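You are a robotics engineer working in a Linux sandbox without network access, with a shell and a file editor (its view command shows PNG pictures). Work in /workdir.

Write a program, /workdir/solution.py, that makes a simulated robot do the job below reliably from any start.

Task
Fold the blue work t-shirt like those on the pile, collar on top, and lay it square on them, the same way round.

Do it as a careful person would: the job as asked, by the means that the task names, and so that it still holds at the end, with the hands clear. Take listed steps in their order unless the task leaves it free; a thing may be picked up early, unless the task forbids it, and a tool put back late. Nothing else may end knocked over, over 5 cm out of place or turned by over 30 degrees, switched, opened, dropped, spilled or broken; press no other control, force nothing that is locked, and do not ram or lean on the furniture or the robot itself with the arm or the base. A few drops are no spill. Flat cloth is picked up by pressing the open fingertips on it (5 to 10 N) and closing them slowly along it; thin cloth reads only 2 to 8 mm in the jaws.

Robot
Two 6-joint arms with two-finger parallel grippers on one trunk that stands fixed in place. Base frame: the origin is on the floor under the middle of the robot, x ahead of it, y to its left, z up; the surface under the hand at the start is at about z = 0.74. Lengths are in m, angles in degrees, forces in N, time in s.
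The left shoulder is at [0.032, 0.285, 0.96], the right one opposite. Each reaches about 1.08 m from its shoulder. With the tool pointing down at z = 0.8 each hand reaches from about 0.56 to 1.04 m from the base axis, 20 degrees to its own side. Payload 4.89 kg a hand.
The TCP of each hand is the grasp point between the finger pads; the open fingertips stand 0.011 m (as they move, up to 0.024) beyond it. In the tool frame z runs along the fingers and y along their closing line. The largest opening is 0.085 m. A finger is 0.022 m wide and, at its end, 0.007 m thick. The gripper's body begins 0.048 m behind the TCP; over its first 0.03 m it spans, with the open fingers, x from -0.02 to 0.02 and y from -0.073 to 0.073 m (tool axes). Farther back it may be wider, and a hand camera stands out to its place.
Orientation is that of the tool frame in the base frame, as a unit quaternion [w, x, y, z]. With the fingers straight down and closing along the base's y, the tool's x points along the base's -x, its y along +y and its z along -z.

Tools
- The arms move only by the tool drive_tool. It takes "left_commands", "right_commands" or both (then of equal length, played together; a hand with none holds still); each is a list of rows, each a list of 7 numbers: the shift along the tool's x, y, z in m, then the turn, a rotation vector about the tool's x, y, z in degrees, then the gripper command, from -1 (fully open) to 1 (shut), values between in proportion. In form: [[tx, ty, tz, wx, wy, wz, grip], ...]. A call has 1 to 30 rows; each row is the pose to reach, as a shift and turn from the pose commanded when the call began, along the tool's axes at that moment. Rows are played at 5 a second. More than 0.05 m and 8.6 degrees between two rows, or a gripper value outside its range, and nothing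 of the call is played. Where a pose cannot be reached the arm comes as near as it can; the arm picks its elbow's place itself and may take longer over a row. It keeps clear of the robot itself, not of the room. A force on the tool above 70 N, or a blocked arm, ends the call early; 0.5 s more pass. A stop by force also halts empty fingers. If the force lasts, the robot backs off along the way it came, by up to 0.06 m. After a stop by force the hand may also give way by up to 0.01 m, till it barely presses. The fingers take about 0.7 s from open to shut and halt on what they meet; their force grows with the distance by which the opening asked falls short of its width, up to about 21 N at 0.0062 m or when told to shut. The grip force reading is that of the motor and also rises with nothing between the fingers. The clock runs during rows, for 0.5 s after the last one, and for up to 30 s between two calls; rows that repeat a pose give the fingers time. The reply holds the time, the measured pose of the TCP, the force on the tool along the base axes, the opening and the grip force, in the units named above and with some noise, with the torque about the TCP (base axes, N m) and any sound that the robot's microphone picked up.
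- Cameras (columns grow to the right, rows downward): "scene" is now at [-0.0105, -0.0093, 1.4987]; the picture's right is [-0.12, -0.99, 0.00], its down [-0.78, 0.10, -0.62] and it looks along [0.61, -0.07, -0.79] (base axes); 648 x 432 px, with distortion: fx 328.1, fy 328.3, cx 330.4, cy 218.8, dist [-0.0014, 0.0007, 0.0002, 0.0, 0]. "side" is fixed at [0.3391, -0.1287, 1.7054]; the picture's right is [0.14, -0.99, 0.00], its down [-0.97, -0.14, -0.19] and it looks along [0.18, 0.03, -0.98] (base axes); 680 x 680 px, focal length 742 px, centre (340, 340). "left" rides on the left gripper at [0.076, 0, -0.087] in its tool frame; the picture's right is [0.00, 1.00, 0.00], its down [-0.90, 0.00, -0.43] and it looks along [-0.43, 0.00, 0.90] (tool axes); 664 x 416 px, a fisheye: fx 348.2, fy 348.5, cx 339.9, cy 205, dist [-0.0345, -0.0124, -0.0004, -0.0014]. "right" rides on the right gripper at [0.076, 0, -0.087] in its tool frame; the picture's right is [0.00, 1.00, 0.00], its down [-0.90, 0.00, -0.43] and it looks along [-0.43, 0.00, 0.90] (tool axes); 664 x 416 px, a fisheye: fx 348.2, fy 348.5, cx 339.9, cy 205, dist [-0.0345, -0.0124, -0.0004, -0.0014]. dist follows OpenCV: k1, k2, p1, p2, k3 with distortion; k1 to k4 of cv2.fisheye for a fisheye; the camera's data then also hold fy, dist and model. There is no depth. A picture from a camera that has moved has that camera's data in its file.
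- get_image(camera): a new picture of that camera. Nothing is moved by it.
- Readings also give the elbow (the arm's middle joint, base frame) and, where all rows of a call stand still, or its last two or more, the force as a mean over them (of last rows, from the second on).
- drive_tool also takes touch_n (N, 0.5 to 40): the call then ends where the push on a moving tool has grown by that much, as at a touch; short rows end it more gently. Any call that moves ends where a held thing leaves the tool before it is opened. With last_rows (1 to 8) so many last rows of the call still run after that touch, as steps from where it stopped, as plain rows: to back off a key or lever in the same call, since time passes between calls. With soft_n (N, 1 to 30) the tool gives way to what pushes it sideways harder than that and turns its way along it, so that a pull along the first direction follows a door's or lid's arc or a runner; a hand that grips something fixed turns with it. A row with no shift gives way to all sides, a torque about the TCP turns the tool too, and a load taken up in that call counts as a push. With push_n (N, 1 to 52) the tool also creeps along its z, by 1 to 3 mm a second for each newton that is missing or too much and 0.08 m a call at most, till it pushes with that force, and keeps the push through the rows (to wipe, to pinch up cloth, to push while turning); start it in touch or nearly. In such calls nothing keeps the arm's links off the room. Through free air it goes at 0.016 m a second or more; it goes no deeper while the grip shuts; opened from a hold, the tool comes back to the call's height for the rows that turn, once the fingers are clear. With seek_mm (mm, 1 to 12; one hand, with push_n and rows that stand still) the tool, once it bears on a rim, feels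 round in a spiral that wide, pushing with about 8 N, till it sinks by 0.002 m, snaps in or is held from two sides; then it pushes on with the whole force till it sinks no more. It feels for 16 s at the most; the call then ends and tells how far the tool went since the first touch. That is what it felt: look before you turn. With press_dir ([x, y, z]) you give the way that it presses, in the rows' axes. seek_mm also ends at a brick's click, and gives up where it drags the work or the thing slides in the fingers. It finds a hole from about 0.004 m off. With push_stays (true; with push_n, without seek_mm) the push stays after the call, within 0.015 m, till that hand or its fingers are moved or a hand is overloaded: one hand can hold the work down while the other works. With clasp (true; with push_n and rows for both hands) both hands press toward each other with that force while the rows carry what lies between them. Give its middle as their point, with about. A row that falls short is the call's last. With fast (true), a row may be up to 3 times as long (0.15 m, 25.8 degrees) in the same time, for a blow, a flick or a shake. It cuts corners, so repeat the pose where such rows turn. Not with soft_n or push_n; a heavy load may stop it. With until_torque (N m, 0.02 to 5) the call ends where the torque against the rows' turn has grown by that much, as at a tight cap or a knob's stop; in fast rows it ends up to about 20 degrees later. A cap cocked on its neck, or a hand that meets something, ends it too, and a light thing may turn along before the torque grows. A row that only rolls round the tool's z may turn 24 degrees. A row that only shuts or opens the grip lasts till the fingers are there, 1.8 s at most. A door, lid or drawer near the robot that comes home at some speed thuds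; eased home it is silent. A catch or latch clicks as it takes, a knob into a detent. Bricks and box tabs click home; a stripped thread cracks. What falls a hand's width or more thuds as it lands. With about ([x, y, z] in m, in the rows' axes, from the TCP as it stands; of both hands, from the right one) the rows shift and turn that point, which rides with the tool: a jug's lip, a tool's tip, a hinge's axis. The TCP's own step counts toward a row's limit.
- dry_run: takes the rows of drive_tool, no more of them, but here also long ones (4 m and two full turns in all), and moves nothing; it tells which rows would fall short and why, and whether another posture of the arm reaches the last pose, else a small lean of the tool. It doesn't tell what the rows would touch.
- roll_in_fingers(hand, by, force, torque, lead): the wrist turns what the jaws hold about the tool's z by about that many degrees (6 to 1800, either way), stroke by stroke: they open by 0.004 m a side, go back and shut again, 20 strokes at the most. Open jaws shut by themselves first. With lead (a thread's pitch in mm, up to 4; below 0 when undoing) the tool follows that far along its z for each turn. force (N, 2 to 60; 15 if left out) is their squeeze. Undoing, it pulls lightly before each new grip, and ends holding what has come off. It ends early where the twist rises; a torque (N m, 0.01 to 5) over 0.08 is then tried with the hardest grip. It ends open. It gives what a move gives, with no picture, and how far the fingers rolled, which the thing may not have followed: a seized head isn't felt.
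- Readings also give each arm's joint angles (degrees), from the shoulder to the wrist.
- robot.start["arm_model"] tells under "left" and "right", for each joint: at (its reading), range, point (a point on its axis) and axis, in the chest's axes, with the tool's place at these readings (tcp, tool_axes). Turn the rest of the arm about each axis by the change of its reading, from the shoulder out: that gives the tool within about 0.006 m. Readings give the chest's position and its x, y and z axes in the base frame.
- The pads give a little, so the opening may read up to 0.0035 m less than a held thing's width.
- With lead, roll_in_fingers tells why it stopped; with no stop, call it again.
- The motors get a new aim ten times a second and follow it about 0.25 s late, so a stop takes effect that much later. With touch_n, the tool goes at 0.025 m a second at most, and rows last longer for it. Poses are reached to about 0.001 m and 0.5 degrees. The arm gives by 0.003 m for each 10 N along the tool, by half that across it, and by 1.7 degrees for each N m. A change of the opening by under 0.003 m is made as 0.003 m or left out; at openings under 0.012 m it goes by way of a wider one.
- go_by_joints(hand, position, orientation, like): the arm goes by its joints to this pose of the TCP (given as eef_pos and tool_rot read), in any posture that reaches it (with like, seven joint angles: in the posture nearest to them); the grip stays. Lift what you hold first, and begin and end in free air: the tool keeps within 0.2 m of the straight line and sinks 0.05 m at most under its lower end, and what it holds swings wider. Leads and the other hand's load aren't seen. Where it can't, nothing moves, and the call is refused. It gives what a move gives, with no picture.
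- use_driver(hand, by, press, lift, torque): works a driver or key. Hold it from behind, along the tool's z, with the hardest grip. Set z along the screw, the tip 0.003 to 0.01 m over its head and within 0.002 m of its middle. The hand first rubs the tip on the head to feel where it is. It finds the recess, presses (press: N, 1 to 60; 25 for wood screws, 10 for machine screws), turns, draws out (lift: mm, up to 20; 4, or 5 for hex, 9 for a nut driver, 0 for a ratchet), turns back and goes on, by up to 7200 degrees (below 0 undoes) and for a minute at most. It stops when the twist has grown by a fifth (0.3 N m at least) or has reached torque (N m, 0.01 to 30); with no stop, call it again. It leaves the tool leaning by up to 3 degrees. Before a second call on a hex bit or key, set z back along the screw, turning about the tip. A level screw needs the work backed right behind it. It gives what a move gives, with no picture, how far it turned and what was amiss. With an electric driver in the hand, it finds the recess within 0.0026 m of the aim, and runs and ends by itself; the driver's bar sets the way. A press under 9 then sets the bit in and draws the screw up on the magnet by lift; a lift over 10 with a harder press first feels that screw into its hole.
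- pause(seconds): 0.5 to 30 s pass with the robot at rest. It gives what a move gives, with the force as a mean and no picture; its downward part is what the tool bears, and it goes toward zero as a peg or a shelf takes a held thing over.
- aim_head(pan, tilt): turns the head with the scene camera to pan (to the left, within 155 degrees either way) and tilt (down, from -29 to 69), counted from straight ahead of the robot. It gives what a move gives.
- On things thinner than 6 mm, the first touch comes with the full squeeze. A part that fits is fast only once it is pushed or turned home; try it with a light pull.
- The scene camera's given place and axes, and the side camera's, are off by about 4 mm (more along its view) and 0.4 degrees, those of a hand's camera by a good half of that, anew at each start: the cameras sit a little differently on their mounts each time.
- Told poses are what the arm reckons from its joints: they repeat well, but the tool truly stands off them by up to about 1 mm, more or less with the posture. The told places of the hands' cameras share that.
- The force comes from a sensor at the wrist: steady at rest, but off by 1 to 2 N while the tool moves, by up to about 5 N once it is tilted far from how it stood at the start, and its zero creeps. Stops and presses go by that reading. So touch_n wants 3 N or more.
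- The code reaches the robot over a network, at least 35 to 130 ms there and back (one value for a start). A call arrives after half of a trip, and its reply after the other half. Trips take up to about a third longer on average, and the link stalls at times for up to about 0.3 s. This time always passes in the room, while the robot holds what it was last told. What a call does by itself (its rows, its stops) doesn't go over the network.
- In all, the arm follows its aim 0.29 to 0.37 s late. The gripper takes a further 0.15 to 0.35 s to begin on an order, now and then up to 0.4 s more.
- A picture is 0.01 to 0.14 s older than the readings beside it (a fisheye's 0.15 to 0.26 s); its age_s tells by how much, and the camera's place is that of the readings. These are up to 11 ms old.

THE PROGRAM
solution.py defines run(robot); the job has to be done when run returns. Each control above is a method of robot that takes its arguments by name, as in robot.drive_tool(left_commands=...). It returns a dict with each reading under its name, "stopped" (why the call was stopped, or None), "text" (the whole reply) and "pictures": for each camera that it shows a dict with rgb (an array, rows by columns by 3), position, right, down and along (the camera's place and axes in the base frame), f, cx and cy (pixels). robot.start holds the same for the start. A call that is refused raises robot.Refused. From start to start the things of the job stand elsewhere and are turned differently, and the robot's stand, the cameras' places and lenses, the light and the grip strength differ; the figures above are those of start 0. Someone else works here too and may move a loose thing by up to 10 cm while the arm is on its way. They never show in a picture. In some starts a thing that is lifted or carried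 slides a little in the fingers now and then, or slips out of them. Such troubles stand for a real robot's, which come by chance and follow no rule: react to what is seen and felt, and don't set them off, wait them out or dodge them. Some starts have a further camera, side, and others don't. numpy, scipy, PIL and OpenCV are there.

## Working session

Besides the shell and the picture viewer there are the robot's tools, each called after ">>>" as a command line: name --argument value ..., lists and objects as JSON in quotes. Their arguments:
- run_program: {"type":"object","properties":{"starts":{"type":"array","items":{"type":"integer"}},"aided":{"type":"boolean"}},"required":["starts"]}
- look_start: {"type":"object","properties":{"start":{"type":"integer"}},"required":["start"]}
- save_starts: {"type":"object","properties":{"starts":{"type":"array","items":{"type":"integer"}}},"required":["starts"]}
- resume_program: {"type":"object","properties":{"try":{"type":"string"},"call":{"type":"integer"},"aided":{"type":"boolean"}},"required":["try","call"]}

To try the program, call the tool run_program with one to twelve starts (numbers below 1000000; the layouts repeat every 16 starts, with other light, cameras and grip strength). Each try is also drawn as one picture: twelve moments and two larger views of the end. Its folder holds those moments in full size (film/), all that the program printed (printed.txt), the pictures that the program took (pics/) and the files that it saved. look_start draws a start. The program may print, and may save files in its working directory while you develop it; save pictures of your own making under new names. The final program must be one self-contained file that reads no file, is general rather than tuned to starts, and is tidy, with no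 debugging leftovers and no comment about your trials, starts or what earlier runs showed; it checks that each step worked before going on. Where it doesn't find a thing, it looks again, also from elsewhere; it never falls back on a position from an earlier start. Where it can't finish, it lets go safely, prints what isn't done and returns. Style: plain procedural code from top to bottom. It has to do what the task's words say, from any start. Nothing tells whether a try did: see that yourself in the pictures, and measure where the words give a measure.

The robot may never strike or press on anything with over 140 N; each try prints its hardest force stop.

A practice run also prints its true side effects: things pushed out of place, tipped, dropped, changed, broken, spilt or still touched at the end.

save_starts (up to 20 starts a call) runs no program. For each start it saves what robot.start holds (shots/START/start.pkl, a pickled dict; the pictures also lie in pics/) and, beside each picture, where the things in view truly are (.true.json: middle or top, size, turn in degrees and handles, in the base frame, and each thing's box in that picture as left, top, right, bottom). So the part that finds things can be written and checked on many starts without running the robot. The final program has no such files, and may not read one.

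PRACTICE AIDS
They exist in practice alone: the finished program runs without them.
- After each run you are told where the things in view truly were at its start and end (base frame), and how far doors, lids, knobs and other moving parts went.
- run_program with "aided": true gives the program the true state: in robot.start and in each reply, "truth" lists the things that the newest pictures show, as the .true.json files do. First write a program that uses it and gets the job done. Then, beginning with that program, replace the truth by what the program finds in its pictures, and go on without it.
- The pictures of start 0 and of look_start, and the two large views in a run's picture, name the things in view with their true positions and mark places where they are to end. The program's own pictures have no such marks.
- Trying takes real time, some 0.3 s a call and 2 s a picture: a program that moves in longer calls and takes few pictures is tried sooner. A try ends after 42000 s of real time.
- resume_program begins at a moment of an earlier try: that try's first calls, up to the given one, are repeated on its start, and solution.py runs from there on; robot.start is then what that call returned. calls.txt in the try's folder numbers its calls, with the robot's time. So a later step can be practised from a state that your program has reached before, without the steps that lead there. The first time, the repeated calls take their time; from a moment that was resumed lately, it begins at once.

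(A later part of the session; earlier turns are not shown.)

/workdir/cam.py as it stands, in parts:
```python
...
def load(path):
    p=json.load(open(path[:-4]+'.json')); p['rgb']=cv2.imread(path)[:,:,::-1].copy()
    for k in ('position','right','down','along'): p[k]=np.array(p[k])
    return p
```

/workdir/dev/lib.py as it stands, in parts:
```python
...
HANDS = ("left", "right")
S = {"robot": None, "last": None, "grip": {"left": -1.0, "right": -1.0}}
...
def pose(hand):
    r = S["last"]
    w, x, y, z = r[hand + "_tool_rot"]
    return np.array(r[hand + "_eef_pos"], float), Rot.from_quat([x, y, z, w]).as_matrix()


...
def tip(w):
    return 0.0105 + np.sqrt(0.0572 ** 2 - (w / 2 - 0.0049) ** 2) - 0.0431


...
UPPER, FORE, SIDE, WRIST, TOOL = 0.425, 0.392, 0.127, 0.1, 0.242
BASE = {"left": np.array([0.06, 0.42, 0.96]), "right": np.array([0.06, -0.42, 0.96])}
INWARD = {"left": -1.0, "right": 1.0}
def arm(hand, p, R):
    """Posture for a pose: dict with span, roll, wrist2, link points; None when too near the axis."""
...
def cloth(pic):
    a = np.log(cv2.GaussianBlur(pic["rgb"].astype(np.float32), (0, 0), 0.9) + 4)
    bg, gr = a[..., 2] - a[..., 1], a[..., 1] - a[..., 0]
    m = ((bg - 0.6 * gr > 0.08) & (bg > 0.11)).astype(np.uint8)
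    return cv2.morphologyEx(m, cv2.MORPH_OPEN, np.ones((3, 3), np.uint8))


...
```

View /workdir/v/m0.png

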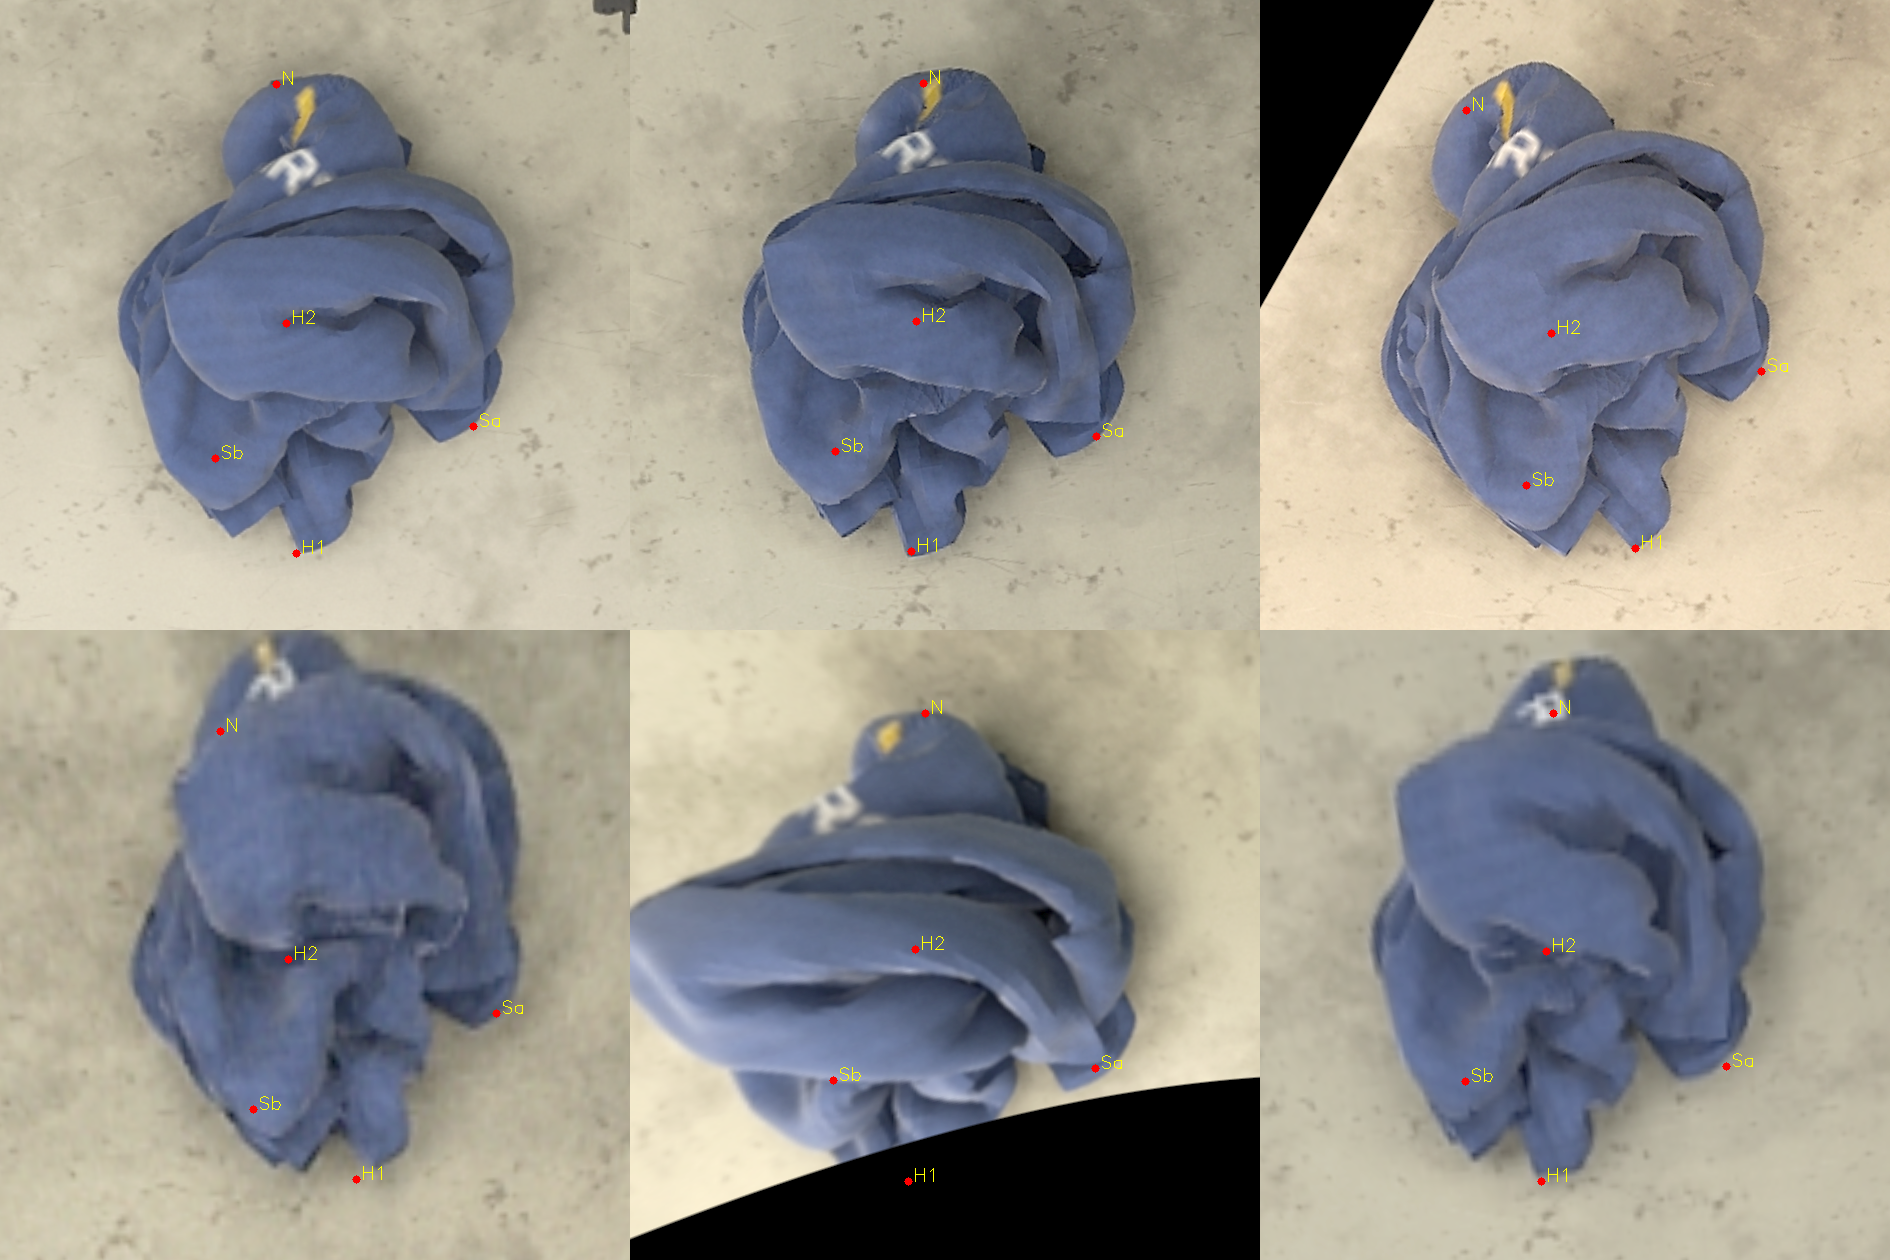

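```bash
cd /workdir; cat >> dev/lib.py <<'EOF'

def rays(pic, u, v):
    x, y = (np.asarray(u, float) - pic["cx"]) / pic["f"], (np.asarray(v, float) - pic["cy"]) / pic.get("fy", pic["f"])
    z = np.ones_like(x)
    if pic.get("model") == "fisheye":
        k, th = pic["dist"], np.linspace(0, 1.4, 200)
        r = np.hypot(x, y) + 1e-12
        t = np.interp(r, th * (1 + k[0] * th ** 2 + k[1] * th ** 4 + k[2] * th ** 6 + k[3] * th ** 8), th)
        x, y, z = x / r * np.sin(t), y / r * np.sin(t), np.cos(t)
    d = x[..., None] * pic["right"] + y[..., None] * pic["down"] + z[..., None] * pic["along"]
    return d / np.linalg.norm(d, axis=-1, keepdims=True)


def limbs(hand, own=False):
    p, R = pose(hand)
    a = arm(hand, p, R)
    side = a["et"] * INWARD[hand]
    B, E = BASE[hand], np.array(S["last"][hand + "_elbow"], float)
    half = S["last"][hand + "_grip_width"] / 2
    out = []
    for s in (-1, 1):
        y = R[:, 1] * s
        out += [(p + y * (half + 0.004) + R[:, 2] * (tip(2 * half) - 0.006), p + y * (half + 0.008) - R[:, 2] * 0.02, 0.015),
                (p + y * (half + 0.015) - R[:, 2] * 0.03, p + y * (half / 2 + 0.03) - R[:, 2] * 0.08, 0.024)]
    if own:
        return out + [(p - R[:, 2] * 0.07, p - R[:, 2] * 0.1, 0.035)]
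    return out + [(B - [0, 0, 0.15], B, 0.08), (B, B + side * 0.17, 0.075), (B + side * 0.138, E + side * 0.131, 0.066),
                  (E + side * 0.16, E, 0.075), (E, a["W1"] - side * SIDE, 0.058), (a["W1"] - side * SIDE, a["W1"] + side * 0.02, 0.058),
                  (a["W1"], a["W"], 0.06), (a["W"] - R[:, 2] * 0.02, p - R[:, 2] * 0.09, 0.052),
                  (p - R[:, 2] * 0.095, p - R[:, 2] * 0.095 + R[:, 0] * 0.08, 0.026)]


def hidden(pic, camera):
    rows, cols = pic["rgb"].shape[:2]
    u, v = np.meshgrid(np.arange(1.5, cols, 4), np.arange(1.5, rows, 4))
    d = rays(pic, u, v).astype(np.float32)
    hit = np.zeros(u.shape, bool)
    for hand in HANDS:
        for a, b, radius in limbs(hand, own=hand == camera):
            for s in np.linspace(0, 1, int(np.linalg.norm(b - a) / (0.6 * radius)) + 2):
                c = (a + (b - a) * s - pic["position"]).astype(np.float32)
                hit |= d @ c > np.sqrt(max(c @ c - radius ** 2, 0))
    return cv2.resize(hit.astype(np.uint8), (cols, rows), interpolation=cv2.INTER_NEAREST) > 0

EOF
cat > t1.py <<'EOF'
exec(open('dev/lib.py').read())
import pickle,json
ims=[]
for i,c in [(0,'scene'),(3,'scene'),(6,'scene'),(7,'scene'),(0,'right'),(5,'left')]:
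    s=pickle.load(open(f'shots/{i}/start.pkl','rb')); S['last']=s
    p=s['pictures'][c]; t=time.time(); h=hidden(p,c); print(time.time()-t)
    im=p['rgb'].copy(); im[h]=im[h]*0.6+[100,0,0]
    cs,_=cv2.findContours(cloth(p),cv2.RETR_LIST,cv2.CHAIN_APPROX_NONE); cv2.drawContours(im,cs,-1,(0,255,0),1)
    ims.append(cv2.resize(im,(648,432)))
cv2.imwrite('v/m0.png',np.vstack([np.hstack(ims[:3]),np.hstack(ims[3:])])[:,:,::-1])
EOF
python3 t1.py
```

```text
0.0067446231842041016
0.0040204524993896484
0.0038640499114990234
0.0035979747772216797
0.0035691261291503906
0.003548145294189453
```

View /workdir/v/m0.png

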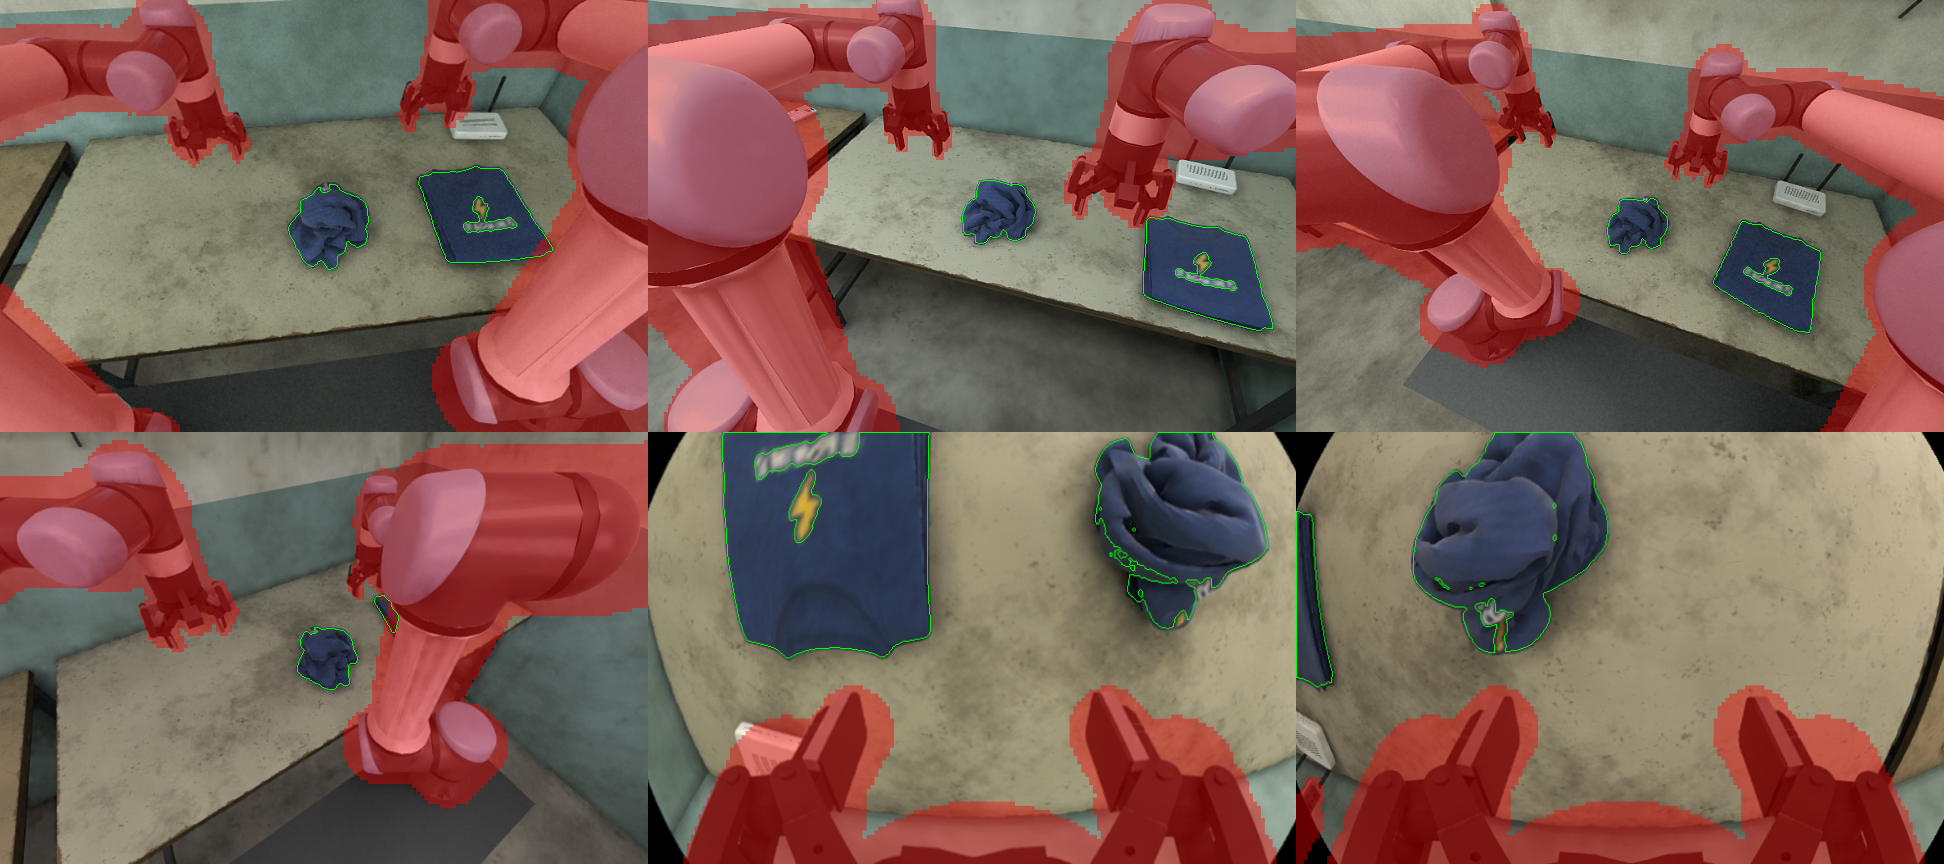

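```bash
cd /workdir && ls && cat dev/lib.py && cat dev/e6.py && cat cam.py mont.py
```

```text
cam.py
dev
mont.py
pics
runs
shots
solution.py
start0
t1.py
v
import time
import numpy as np
import cv2
from scipy.spatial.transform import Rotation as Rot

HANDS = ("left", "right")
S = {"robot": None, "last": None, "grip": {"left": -1.0, "right": -1.0}}
DOWN = np.array([[-1.0, 0, 0], [0, 1, 0], [0, 0, -1]])


def unit(v):
    v = np.asarray(v, float)
    return v / (np.linalg.norm(v) + 1e-12)


def rot(axis, deg):
    return Rot.from_rotvec(unit(axis) * np.radians(deg)).as_matrix()


def down(yaw=0.0):
    return rot([0, 0, 1], yaw) @ DOWN


def frame(z, y):
    z = unit(z)
    y = unit(np.asarray(y, float) - z * (z @ y))
    return np.column_stack([np.cross(y, z), y, z])


def pose(hand):
    r = S["last"]
    w, x, y, z = r[hand + "_tool_rot"]
    return np.array(r[hand + "_eef_pos"], float), Rot.from_quat([x, y, z, w]).as_matrix()


def keep(r):
    if "left_eef_pos" in r:
        S["last"] = r
    return r


def play(paths, **kw):
    """paths: hand -> list of (p, R, grip), equal lengths."""
    n = len(next(iter(paths.values())))
    r = None
    for a in range(0, n, 30):
        args = dict(kw)
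        for hand, path in paths.items():
            p0, R0 = pose(hand)
            rows = []
            for p, R, g in path[a:a + 30]:
                rows.append([float(v) for v in (*(R0.T @ (np.asarray(p) - p0)), *np.degrees(Rot.from_matrix(R0.T @ R).as_rotvec()), g)])
            args[hand + "_commands"] = rows
            S["grip"][hand] = rows[-1][6]
        t = time.time()
        r = keep(S["robot"].drive_tool(**args))
        log(r, len(rows), time.time() - t)
        if r["stopped"]:
            break
    return r


def note(*a):
    with open("log.txt", "a") as f:
        print(*a, file=f)


def log(r, n, dt):
    extra = [l for l in r["text"].split("\n") if l and not l.startswith(("left_", "right_", "time_s", "chest", "head", "left joints", "right joints", "truth"))]
    if extra:
        note("   >>", " / ".join(extra)[:400])
    note(f"t={r['time_s']:.1f} n={n} real={dt:.1f} stop={r['stopped'] and r['stopped'][:70]}", *[f"| {h[0]} {np.round(r[h+'_eef_pos'],3)} F{r[h+'_wrist_force']} w={r[h+'_grip_width']}" for h in HANDS])


def line(goals, step=0.045, turn=8.0, hold=0):
    """goals: hand -> (p, R or None, grip or None); returns paths."""
    n = 1
    full = {}
    for hand, g in goals.items():
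        p0, R0 = pose(hand)
        p = p0 if g[0] is None else np.asarray(g[0], float)
        R = R0 if len(g) < 2 or g[1] is None else g[1]
        grip = S["grip"][hand] if len(g) < 3 or g[2] is None else g[2]
        w = Rot.from_matrix(R0.T @ R).as_rotvec()
        n = max(n, int(np.ceil(np.linalg.norm(p - p0) / step)), int(np.ceil(np.degrees(np.linalg.norm(w)) / turn)))
        full[hand] = (p0, R0, p, w, grip)
    out = {}
    for hand, (p0, R0, p, w, grip) in full.items():
        out[hand] = [(p0 + (p - p0) * s, R0 @ Rot.from_rotvec(w * s).as_matrix(), grip) for s in list(np.arange(1, n + 1) / n) + [1.0] * hold]
    return out


def move(step=0.045, turn=8.0, hold=0, kw=None, **goals):
    return play(line(goals, step, turn, hold), **(kw or {}))


def squeeze(hands, to=1.0, n=8, **kw):
    paths = {}
    for h in hands:
        p, R = pose(h)
        paths[h] = [(p, R, float(g)) for g in np.linspace(S["grip"][h], to, n + 1)[1:]]
    return play(paths, **kw)


def shot(cam):
    t = time.time()
    r = S["robot"].get_image(camera=cam)
    keep(r)
    S["truth"] = ([x for x in truth(r) if x['name'] == 'blue work t-shirt'] or [S.get("truth")])[0]
    note("shot", cam, S["truth"] and {k: S["truth"].get(k) for k in ("own_corners", "neck", "lies_open", "top_z")})
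    return r["pictures"][cam]


def truth(r):
    t = r.get("truth", [])
    if isinstance(t, dict):
        t = t.get("things", [])
    return t


def begin(robot):
    S["robot"] = robot
    S["last"] = robot.start
    for h in HANDS:
        S["grip"][h] = -1.0 if robot.start[h + "_grip_width"] > 0.08 else 1.0 if robot.start[h + "_grip_width"] < 0.02 else 1 - 2 * robot.start[h + "_grip_width"] / 0.085


TABLE = 0.74


def tip(w):
    return 0.0105 + np.sqrt(0.0572 ** 2 - (w / 2 - 0.0049) ** 2) - 0.0431


def cmd(w):
    return float(np.clip(1 - 2 * w / 0.085, -1, 1))


def shift(paths, more):
    return {h: paths[h] + more[h] for h in paths}


def pinch(w=0.045, press=0.001, above=0.06, **goals):
    """goals: hand -> (xy, R)"""
    def at(h, ww, up):
        xy, R = goals[h]
        return np.array([xy[0], xy[1], TABLE + up]) - R[:, 2] * tip(ww)
    move(**{h: (at(h, w, above), goals[h][1], cmd(w)) for h in goals})
    paths = {}
    for h in goals:
        R = goals[h][1]
        ups = list(np.linspace(above, 0.008, int(above / 0.03) + 2)[1:]) + [0.002, -press]
        paths[h] = [(at(h, w, u), R, cmd(w)) for u in ups]
    play(paths)
    for h in goals:
        R = goals[h][1]
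        paths[h] = [(at(h, ww, -press + 0.0005 * k), R, cmd(ww)) for k, ww in enumerate([0.6 * w, 0])]
    r = play(paths)
    if r["stopped"]:
        squeeze(list(goals), n=1)


def through(step=0.045, turn=8.0, kw=None, **ways):
    """ways: hand -> list of (p, R, grip) waypoints, equal counts."""
    cur = {h: (*pose(h), S["grip"][h]) for h in ways}
    paths = {h: [] for h in ways}
    for k in range(len(next(iter(ways.values())))):
        n = 1
        seg = {}
        for h in ways:
            p0, R0, g0 = cur[h]
            w = ways[h][k]
            p = p0 if w[0] is None else np.asarray(w[0], float)
            R = R0 if len(w) < 2 or w[1] is None else w[1]
            g = g0 if len(w) < 3 or w[2] is None else w[2]
            v = Rot.from_matrix(R0.T @ R).as_rotvec()
            n = max(n, int(np.ceil(np.linalg.norm(p - p0) / step)), int(np.ceil(np.degrees(np.linalg.norm(v)) / turn)))
            seg[h] = (p0, R0, p, v, g)
            cur[h] = (p, R, g)
        for h, (p0, R0, p, v, g) in seg.items():
            paths[h] += [(p0 + (p - p0) * s, R0 @ Rot.from_rotvec(v * s).as_matrix(), g) for s in np.arange(1, n + 1) / n]
    return play(paths, **(kw or {}))


def which(robot):
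    c = truth(robot.start)[0]["centre"]
    L = [(0.54,-0.075),(0.53,0.131),(0.553,0.116),(0.806,0.199),(0.699,0.151),(0.486,0.077),(0.563,0.177),(0.563,-0.425),(0.531,0.072),(0.567,-0.054),(0.629,0.141),(0.591,0.018),(0.705,0.064),(0.548,-0.001),(0.704,-0.127),(0.524,0.122)]
    return int(np.argmin([np.hypot(c[0]-a, c[1]-b) for a, b in L]))


def grab_neck(robot, hand="right"):
    T = truth(robot.start)[0]
    neck = np.array(T["neck"]); c = np.array(T["centre"])
    d = unit((neck - c) * [1, 1, 0]); yaw = np.degrees(np.arctan2(d[1], d[0]))
    p = neck - d * 0.015
    R = down(yaw)
    other = "left" if hand == "right" else "right"
    sg = 1 if other == "left" else -1
    move(**{hand: ([p[0], p[1], 0.92], R, -0.6), other: ([0.45, 0.5 * sg, 1.1], down(0))})
    pinch(w=0.068, press=-0.003, above=0.12, **{hand: (p, R)})


UPPER, FORE, SIDE, WRIST, TOOL = 0.425, 0.392, 0.127, 0.1, 0.242
BASE = {"left": np.array([0.06, 0.42, 0.96]), "right": np.array([0.06, -0.42, 0.96])}
INWARD = {"left": -1.0, "right": 1.0}


def arm(hand, p, R):
    """Posture for a pose: dict with span, roll, wrist2, link points; None when too near the axis."""
    s = INWARD[hand]
    W = np.asarray(p) - TOOL * R[:, 2]
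    d = W - BASE[hand]
    r = np.hypot(d[0], d[1])
    if r < SIDE + 0.02:
        return None
    pan = np.arctan2(d[1], d[0]) - s * np.arcsin(SIDE / r)
    er = np.array([np.cos(pan), np.sin(pan), 0]); et = np.array([-er[1], er[0], 0])
    a = np.cross(R[:, 2], et)
    sin2 = np.linalg.norm(a)
    a = a / (sin2 + 1e-9)
    W1 = W - WRIST * a
    q = W1 - BASE[hand]
    span = np.hypot(q @ er, q[2])
    roll = np.degrees(np.arctan2(-R[:, 0] @ np.cross(a, R[:, 2]), -R[:, 0] @ a))
    return dict(span=span, roll=roll, sin2=sin2, W=W, W1=W1, er=er, et=et, pan=np.degrees(pan), radial=q @ er)


def lean(hand, p, R, most=0.80, least=0.0, limit=95):
    """R leaned away from the arm's foot just as far as it takes to reach p."""
    d = unit((np.asarray(p) - BASE[hand]) * [1, 1, 0])
    axis = np.cross(d, [0, 0, 1])
    best = None
    for t in np.arange(least, limit + 0.1, 1.0):
        Rt = rot(axis, t) @ R
        a = arm(hand, p, Rt)
        if a is None:
            break
        if best is None or a["span"] < best[0]:
            best = (a["span"], Rt)
        if a["span"] <= most:
            break
    return R if best is None else best[1]


def project(pic, P):
    d = np.asarray(P, float) - pic["position"]
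    x, y, z = d @ pic["right"], d @ pic["down"], d @ pic["along"]
    k = pic.get("dist")
    if pic.get("model") == "fisheye":
        r = np.hypot(x, y) + 1e-12
        th = np.arctan2(r, z)
        td = th * (1 + k[0] * th ** 2 + k[1] * th ** 4 + k[2] * th ** 6 + k[3] * th ** 8)
        u, v, ok = x / r * td, y / r * td, th < 0.98
    else:
        ok = z > 0.02
        u, v = x / np.maximum(z, 0.02), y / np.maximum(z, 0.02)
        r2 = u * u + v * v
        ok = ok & (r2 < 4)
        if k is not None:
            s = 1 + k[0] * r2 + k[1] * r2 ** 2 + k[4] * r2 ** 3
            u, v = u * s + 2 * k[2] * u * v + k[3] * (r2 + 2 * u * u), v * s + k[2] * (r2 + 2 * v * v) + 2 * k[3] * u * v
    u, v = u * pic["f"] + pic["cx"], v * pic.get("fy", pic["f"]) + pic["cy"]
    rows, cols = pic["rgb"].shape[:2]
    return u, v, ok & (u >= 1) & (v >= 1) & (u <= cols - 2) & (v <= rows - 2)


def cloth(pic):
    a = np.log(cv2.GaussianBlur(pic["rgb"].astype(np.float32), (0, 0), 0.9) + 4)
    bg, gr = a[..., 2] - a[..., 1], a[..., 1] - a[..., 0]
    m = ((bg - 0.6 * gr > 0.08) & (bg > 0.11)).astype(np.uint8)
    return cv2.morphologyEx(m, cv2.MORPH_OPEN, np.ones((3, 3), np.uint8))


def sample(pic, image, P):
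    u, v, ok = project(pic, P)
    out = cv2.remap(image, u.astype(np.float32), v.astype(np.float32), cv2.INTER_LINEAR)
    out[~ok] = 0
    return out, ok


RES = 0.003
GX, GY = np.meshgrid(np.arange(0.1, 1.3, RES), np.arange(-1.25, 1.1, RES), indexing="ij")


def plane(z):
    return np.stack([GX, GY, GX * 0 + z], -1)


def blob(mask, near):
    n, lab, st, _ = cv2.connectedComponentsWithStats(mask.astype(np.uint8))
    best = min((k for k in range(1, n) if st[k, 4] > 100), key=lambda k: np.min(np.hypot(GX[lab == k] - near[0], GY[lab == k] - near[1])))
    return lab == best


def look_at(p):
    d = np.asarray(p) - [-0.03, 0, 1.48]
    keep(S["robot"].aim_head(pan=float(np.degrees(np.arctan2(d[1], d[0]))), tilt=float(np.clip(np.degrees(np.arctan2(-d[2], np.hypot(d[0], d[1]))), -25, 68))))


def L(hand, p, yaw=0.0, g=None):
    return (np.asarray(p, float), lean(hand, p, down(yaw)), g)


def glide(hand, pts, yaw, n=4):
    """waypoints with leaning, subdivided"""
    p0 = pose(hand)[0]
    out = []
    for p in pts:
        p = np.asarray(p, float)
        out += [L(hand, p0 + (p - p0) * s, yaw) for s in np.arange(1, n + 1) / n]
        p0 = p
    return out


def rays(pic, u, v):
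    x, y = (np.asarray(u, float) - pic["cx"]) / pic["f"], (np.asarray(v, float) - pic["cy"]) / pic.get("fy", pic["f"])
    z = np.ones_like(x)
    if pic.get("model") == "fisheye":
        k, th = pic["dist"], np.linspace(0, 1.4, 200)
        r = np.hypot(x, y) + 1e-12
        t = np.interp(r, th * (1 + k[0] * th ** 2 + k[1] * th ** 4 + k[2] * th ** 6 + k[3] * th ** 8), th)
        x, y, z = x / r * np.sin(t), y / r * np.sin(t), np.cos(t)
    d = x[..., None] * pic["right"] + y[..., None] * pic["down"] + z[..., None] * pic["along"]
    return d / np.linalg.norm(d, axis=-1, keepdims=True)


def limbs(hand, own=False):
    p, R = pose(hand)
    a = arm(hand, p, R)
    side = a["et"] * INWARD[hand]
    B, E = BASE[hand], np.array(S["last"][hand + "_elbow"], float)
    half = S["last"][hand + "_grip_width"] / 2
    out = []
    for s in (-1, 1):
        y = R[:, 1] * s
        out += [(p + y * (half + 0.004) + R[:, 2] * (tip(2 * half) - 0.006), p + y * (half + 0.008) - R[:, 2] * 0.02, 0.015),
                (p + y * (half + 0.015) - R[:, 2] * 0.03, p + y * (half / 2 + 0.03) - R[:, 2] * 0.08, 0.024)]
    if own:
        return out + [(p - R[:, 2] * 0.07, p - R[:, 2] * 0.1, 0.035)]
    return out + [(B - [0, 0, 0.15], B, 0.08), (B, B + side * 0.17, 0.075), (B + side * 0.138, E + side * 0.131, 0.066),
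                  (E + side * 0.16, E, 0.075), (E, a["W1"] - side * SIDE, 0.058), (a["W1"] - side * SIDE, a["W1"] + side * 0.02, 0.058),
                  (a["W1"], a["W"], 0.06), (a["W"] - R[:, 2] * 0.02, p - R[:, 2] * 0.09, 0.052),
                  (p - R[:, 2] * 0.095, p - R[:, 2] * 0.095 + R[:, 0] * 0.08, 0.026)]


def hidden(pic, camera):
    rows, cols = pic["rgb"].shape[:2]
    u, v = np.meshgrid(np.arange(1.5, cols, 4), np.arange(1.5, rows, 4))
    d = rays(pic, u, v).astype(np.float32)
    hit = np.zeros(u.shape, bool)
    for hand in HANDS:
        for a, b, radius in limbs(hand, own=hand == camera):
            for s in np.linspace(0, 1, int(np.linalg.norm(b - a) / (0.6 * radius)) + 2):
                c = (a + (b - a) * s - pic["position"]).astype(np.float32)
                hit |= d @ c > np.sqrt(max(c @ c - radius ** 2, 0))
    return cv2.resize(hit.astype(np.uint8), (cols, rows), interpolation=cv2.INTER_NEAREST) > 0

def views():
    shot("side"); return shot("scene")

def hang_length(hand):
    p = pose(hand)[0]
    look_at([p[0], p[1], 1.05])
    pic = shot("scene")
    m = cloth(pic)
    Y, Z = np.meshgrid(np.arange(-0.13, 0.13, 0.004), np.arange(0.0, 1.0, 0.004))
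    v, ok = sample(pic, m, np.stack([Y * 0 + p[0], p[1] + Y, p[2] - Z], -1))
    n, lab, st, _ = cv2.connectedComponentsWithStats(v)
    k = 1 + np.argmax(st[1:, 4])
    return Z[lab == k].max()

def tip_of(hand, x, y, d):
    look_at([x, y, 0.85])
    pic = views()
    m, ok = sample(pic, cloth(pic), plane(TABLE + 0.005))
    m = (m > 0) & (np.abs(GX - x) < 0.2) & (np.abs(GY - y) < 0.3)
    m = blob(m, (x, y))
    s = np.where(m, GX * d[0] + GY * d[1], -9)
    sel = s > s.max() - 0.02
    return np.array([GX[sel].mean(), GY[sel].mean()])

def run(robot):
    begin(robot)
    k = which(robot)
    T = truth(robot.start)[0]
    c = np.array(T["centre"]); x = c[0]
    y0 = 0.1
    mode = {0: "neck", 5: "neck", 9: "neck", 8: "top", 13: "top", 11: "h1", 15: "h1", 2: "h1"}[k]
    note(mode)
    if mode == "neck":
        grab_neck(robot)
    elif mode == "top":
        move(right=([c[0], c[1], 0.95], down(0), -0.6), left=([0.45, 0.5, 1.1], down(0)))
        move(right=([c[0], c[1], 0.82], down(0)))
        squeeze(["right"], n=1)
    else:
        h = np.array(T["own_corners"][0])
        d = unit((c - h) * [1, 1, 0])
        move(right=([h[0], h[1], 0.95], down(0), -0.6), left=([0.45, 0.5, 1.1], down(0)))
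        pinch(above=0.1, right=(h + d * 0.012, down(np.degrees(np.arctan2(d[1], d[0])))))
    hold, free = "right", "left"
    for it in range(1 if mode == "h1" else 2):
        sg = -INWARD[hold]
        through(**{hold: glide(hold, [[x, y0, 1.1], [x, y0, 1.65]], 0, 3), free: glide(free, [[0.45, -0.45 * sg, 1.0], [0.45, -0.5 * sg, 1.05]], 0, 3)})
        ln = hang_length(hold)
        note("hang", ln)
        through(**{hold: glide(hold, [[x, y0 - 0.05 * sg, TABLE + ln + 0.02], [x, y0 + 0.33 * sg, TABLE + ln - 0.25]], 0, 2)})
        t = tip_of(hold, x, y0, [0, -sg])
        note("tip", t)
        pinch(**{free: (t + [0, 0.012 * sg], down(90 * INWARD[free]))})
        shot(free)
        if it == (0 if mode == "h1" else 1):
            break
        through(**{hold: [([x, y0 + 0.33 * sg, 0.95], down(0))], free: [([x, y0 - 0.05 * sg, 0.95], down(0))]}, turn=8.5)
        move(**{hold: (None, None, -1)})
        hold, free = free, hold
    yl, yr = y0 + 0.33, y0 - 0.33
    through(left=glide("left", [[x, yl - 0.05, 1.15], [x, yl, 1.35]], 0, 2), right=glide("right", [[x, yr + 0.05, 1.15], [x, yr, 1.35]], 0, 2))
    look_at([x, y0, 1.05]); views()
    for _ in range(2):
        yl += 0.03; yr -= 0.03
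        move(left=([x, yl, 1.35],), right=([x, yr, 1.35],))
    views()
    through(left=glide("left", [[x - 0.12, yl, 1.25], [x + 0.28, yl, 0.8]], 0, 2), right=glide("right", [[x - 0.12, yr, 1.25], [x + 0.28, yr, 0.8]], 0, 2))
    look_at([x, y0, 0.8]); views()
import numpy as np, cv2, json, pickle
def project(p, P):
    P=np.asarray(P,float)
    d=P-np.asarray(p['position'])
    x=d@np.asarray(p['right']); y=d@np.asarray(p['down']); z=d@np.asarray(p['along'])
    fy=p.get('fy',p['f']); k=p.get('dist')
    if p.get('model')=='fisheye':
        r=np.hypot(x,y)+1e-12; th=np.arctan2(r,z)
        td=th*(1+k[0]*th**2+k[1]*th**4+k[2]*th**6+k[3]*th**8)
        u=x/r*td; v=y/r*td; ok=th<1.15
    else:
        ok=z>0.02; z=np.maximum(z,0.02)
        u=x/z; v=y/z
        if k is not None:
            r2=u*u+v*v; ok=ok&(r2<4)
            s=1+k[0]*r2+k[1]*r2**2+k[4]*r2**3
            u,v=u*s+2*k[2]*u*v+k[3]*(r2+2*u*u), v*s+k[2]*(r2+2*v*v)+2*k[3]*u*v
    return u*p['f']+p['cx'], v*fy+p['cy'], ok
def ortho(p, z=0.74, x0=0.1,x1=1.3,y0=-1.2,y1=1.1,res=0.002):
    xs=np.arange(x1,x0,-res); ys=np.arange(y1,y0,-res)
    X,Y=np.meshgrid(xs,ys,indexing='ij')
    u,v,ok=project(p,np.stack([X,Y,X*0+z],-1))
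    u[~ok]=-10
    im=cv2.remap(p['rgb'],u.astype('f4'),v.astype('f4'),cv2.INTER_LINEAR)
    return im
def grid(im,x1=1.3,y1=1.1,res=0.002,step=0.1):
    im=im.copy()
    for x in np.arange(0,1.5,step):
        r=int(round((x1-x)/res))
        if 0<=r<im.shape[0]:
            im[r,::4]=(255,255,0); cv2.putText(im,f'{x:.1f}',(0,r),0,0.4,(255,0,0),1)
    for y in np.arange(-1.5,1.5,step):
        c=int(round((y1-y)/res))
        if 0<=c<im.shape[1]:
            im[::4,c]=(255,255,0); cv2.putText(im,f'{y:.1f}',(c,10),0,0.4,(255,0,0),1)
    return im
def load(path):
    p=json.load(open(path[:-4]+'.json')); p['rgb']=cv2.imread(path)[:,:,::-1].copy()
    for k in ('position','right','down','along'): p[k]=np.array(p[k])
    return p
import sys,glob,cv2,numpy as np,os
def mont(files,out,cols=3,w=640):
    ims=[]
    for f in files:
        im=cv2.imread(f); s=w/im.shape[1]; im=cv2.resize(im,None,fx=s,fy=s,interpolation=cv2.INTER_AREA if s<1 else cv2.INTER_CUBIC)
        cv2.putText(im,os.path.basename(f)[:-4],(5,18),0,0.6,(0,0,255),2); ims.append(im)
    rows=[]
    for a in range(0,len(ims),cols):
        r=ims[a:a+cols]; h=max(i.shape[0] for i in r)
        row=np.zeros((h,w*cols,3),'u1')
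        for k,i in enumerate(r): row[:i.shape[0],k*w:k*w+i.shape[1]]=i[:,:w]
        rows.append(row)
    cv2.imwrite(out,np.vstack(rows))
if __name__=='__main__':
    cols=int(sys.argv[1]); w=int(sys.argv[2]); mont(sys.argv[3:],'v/m0.png',cols,w)
```

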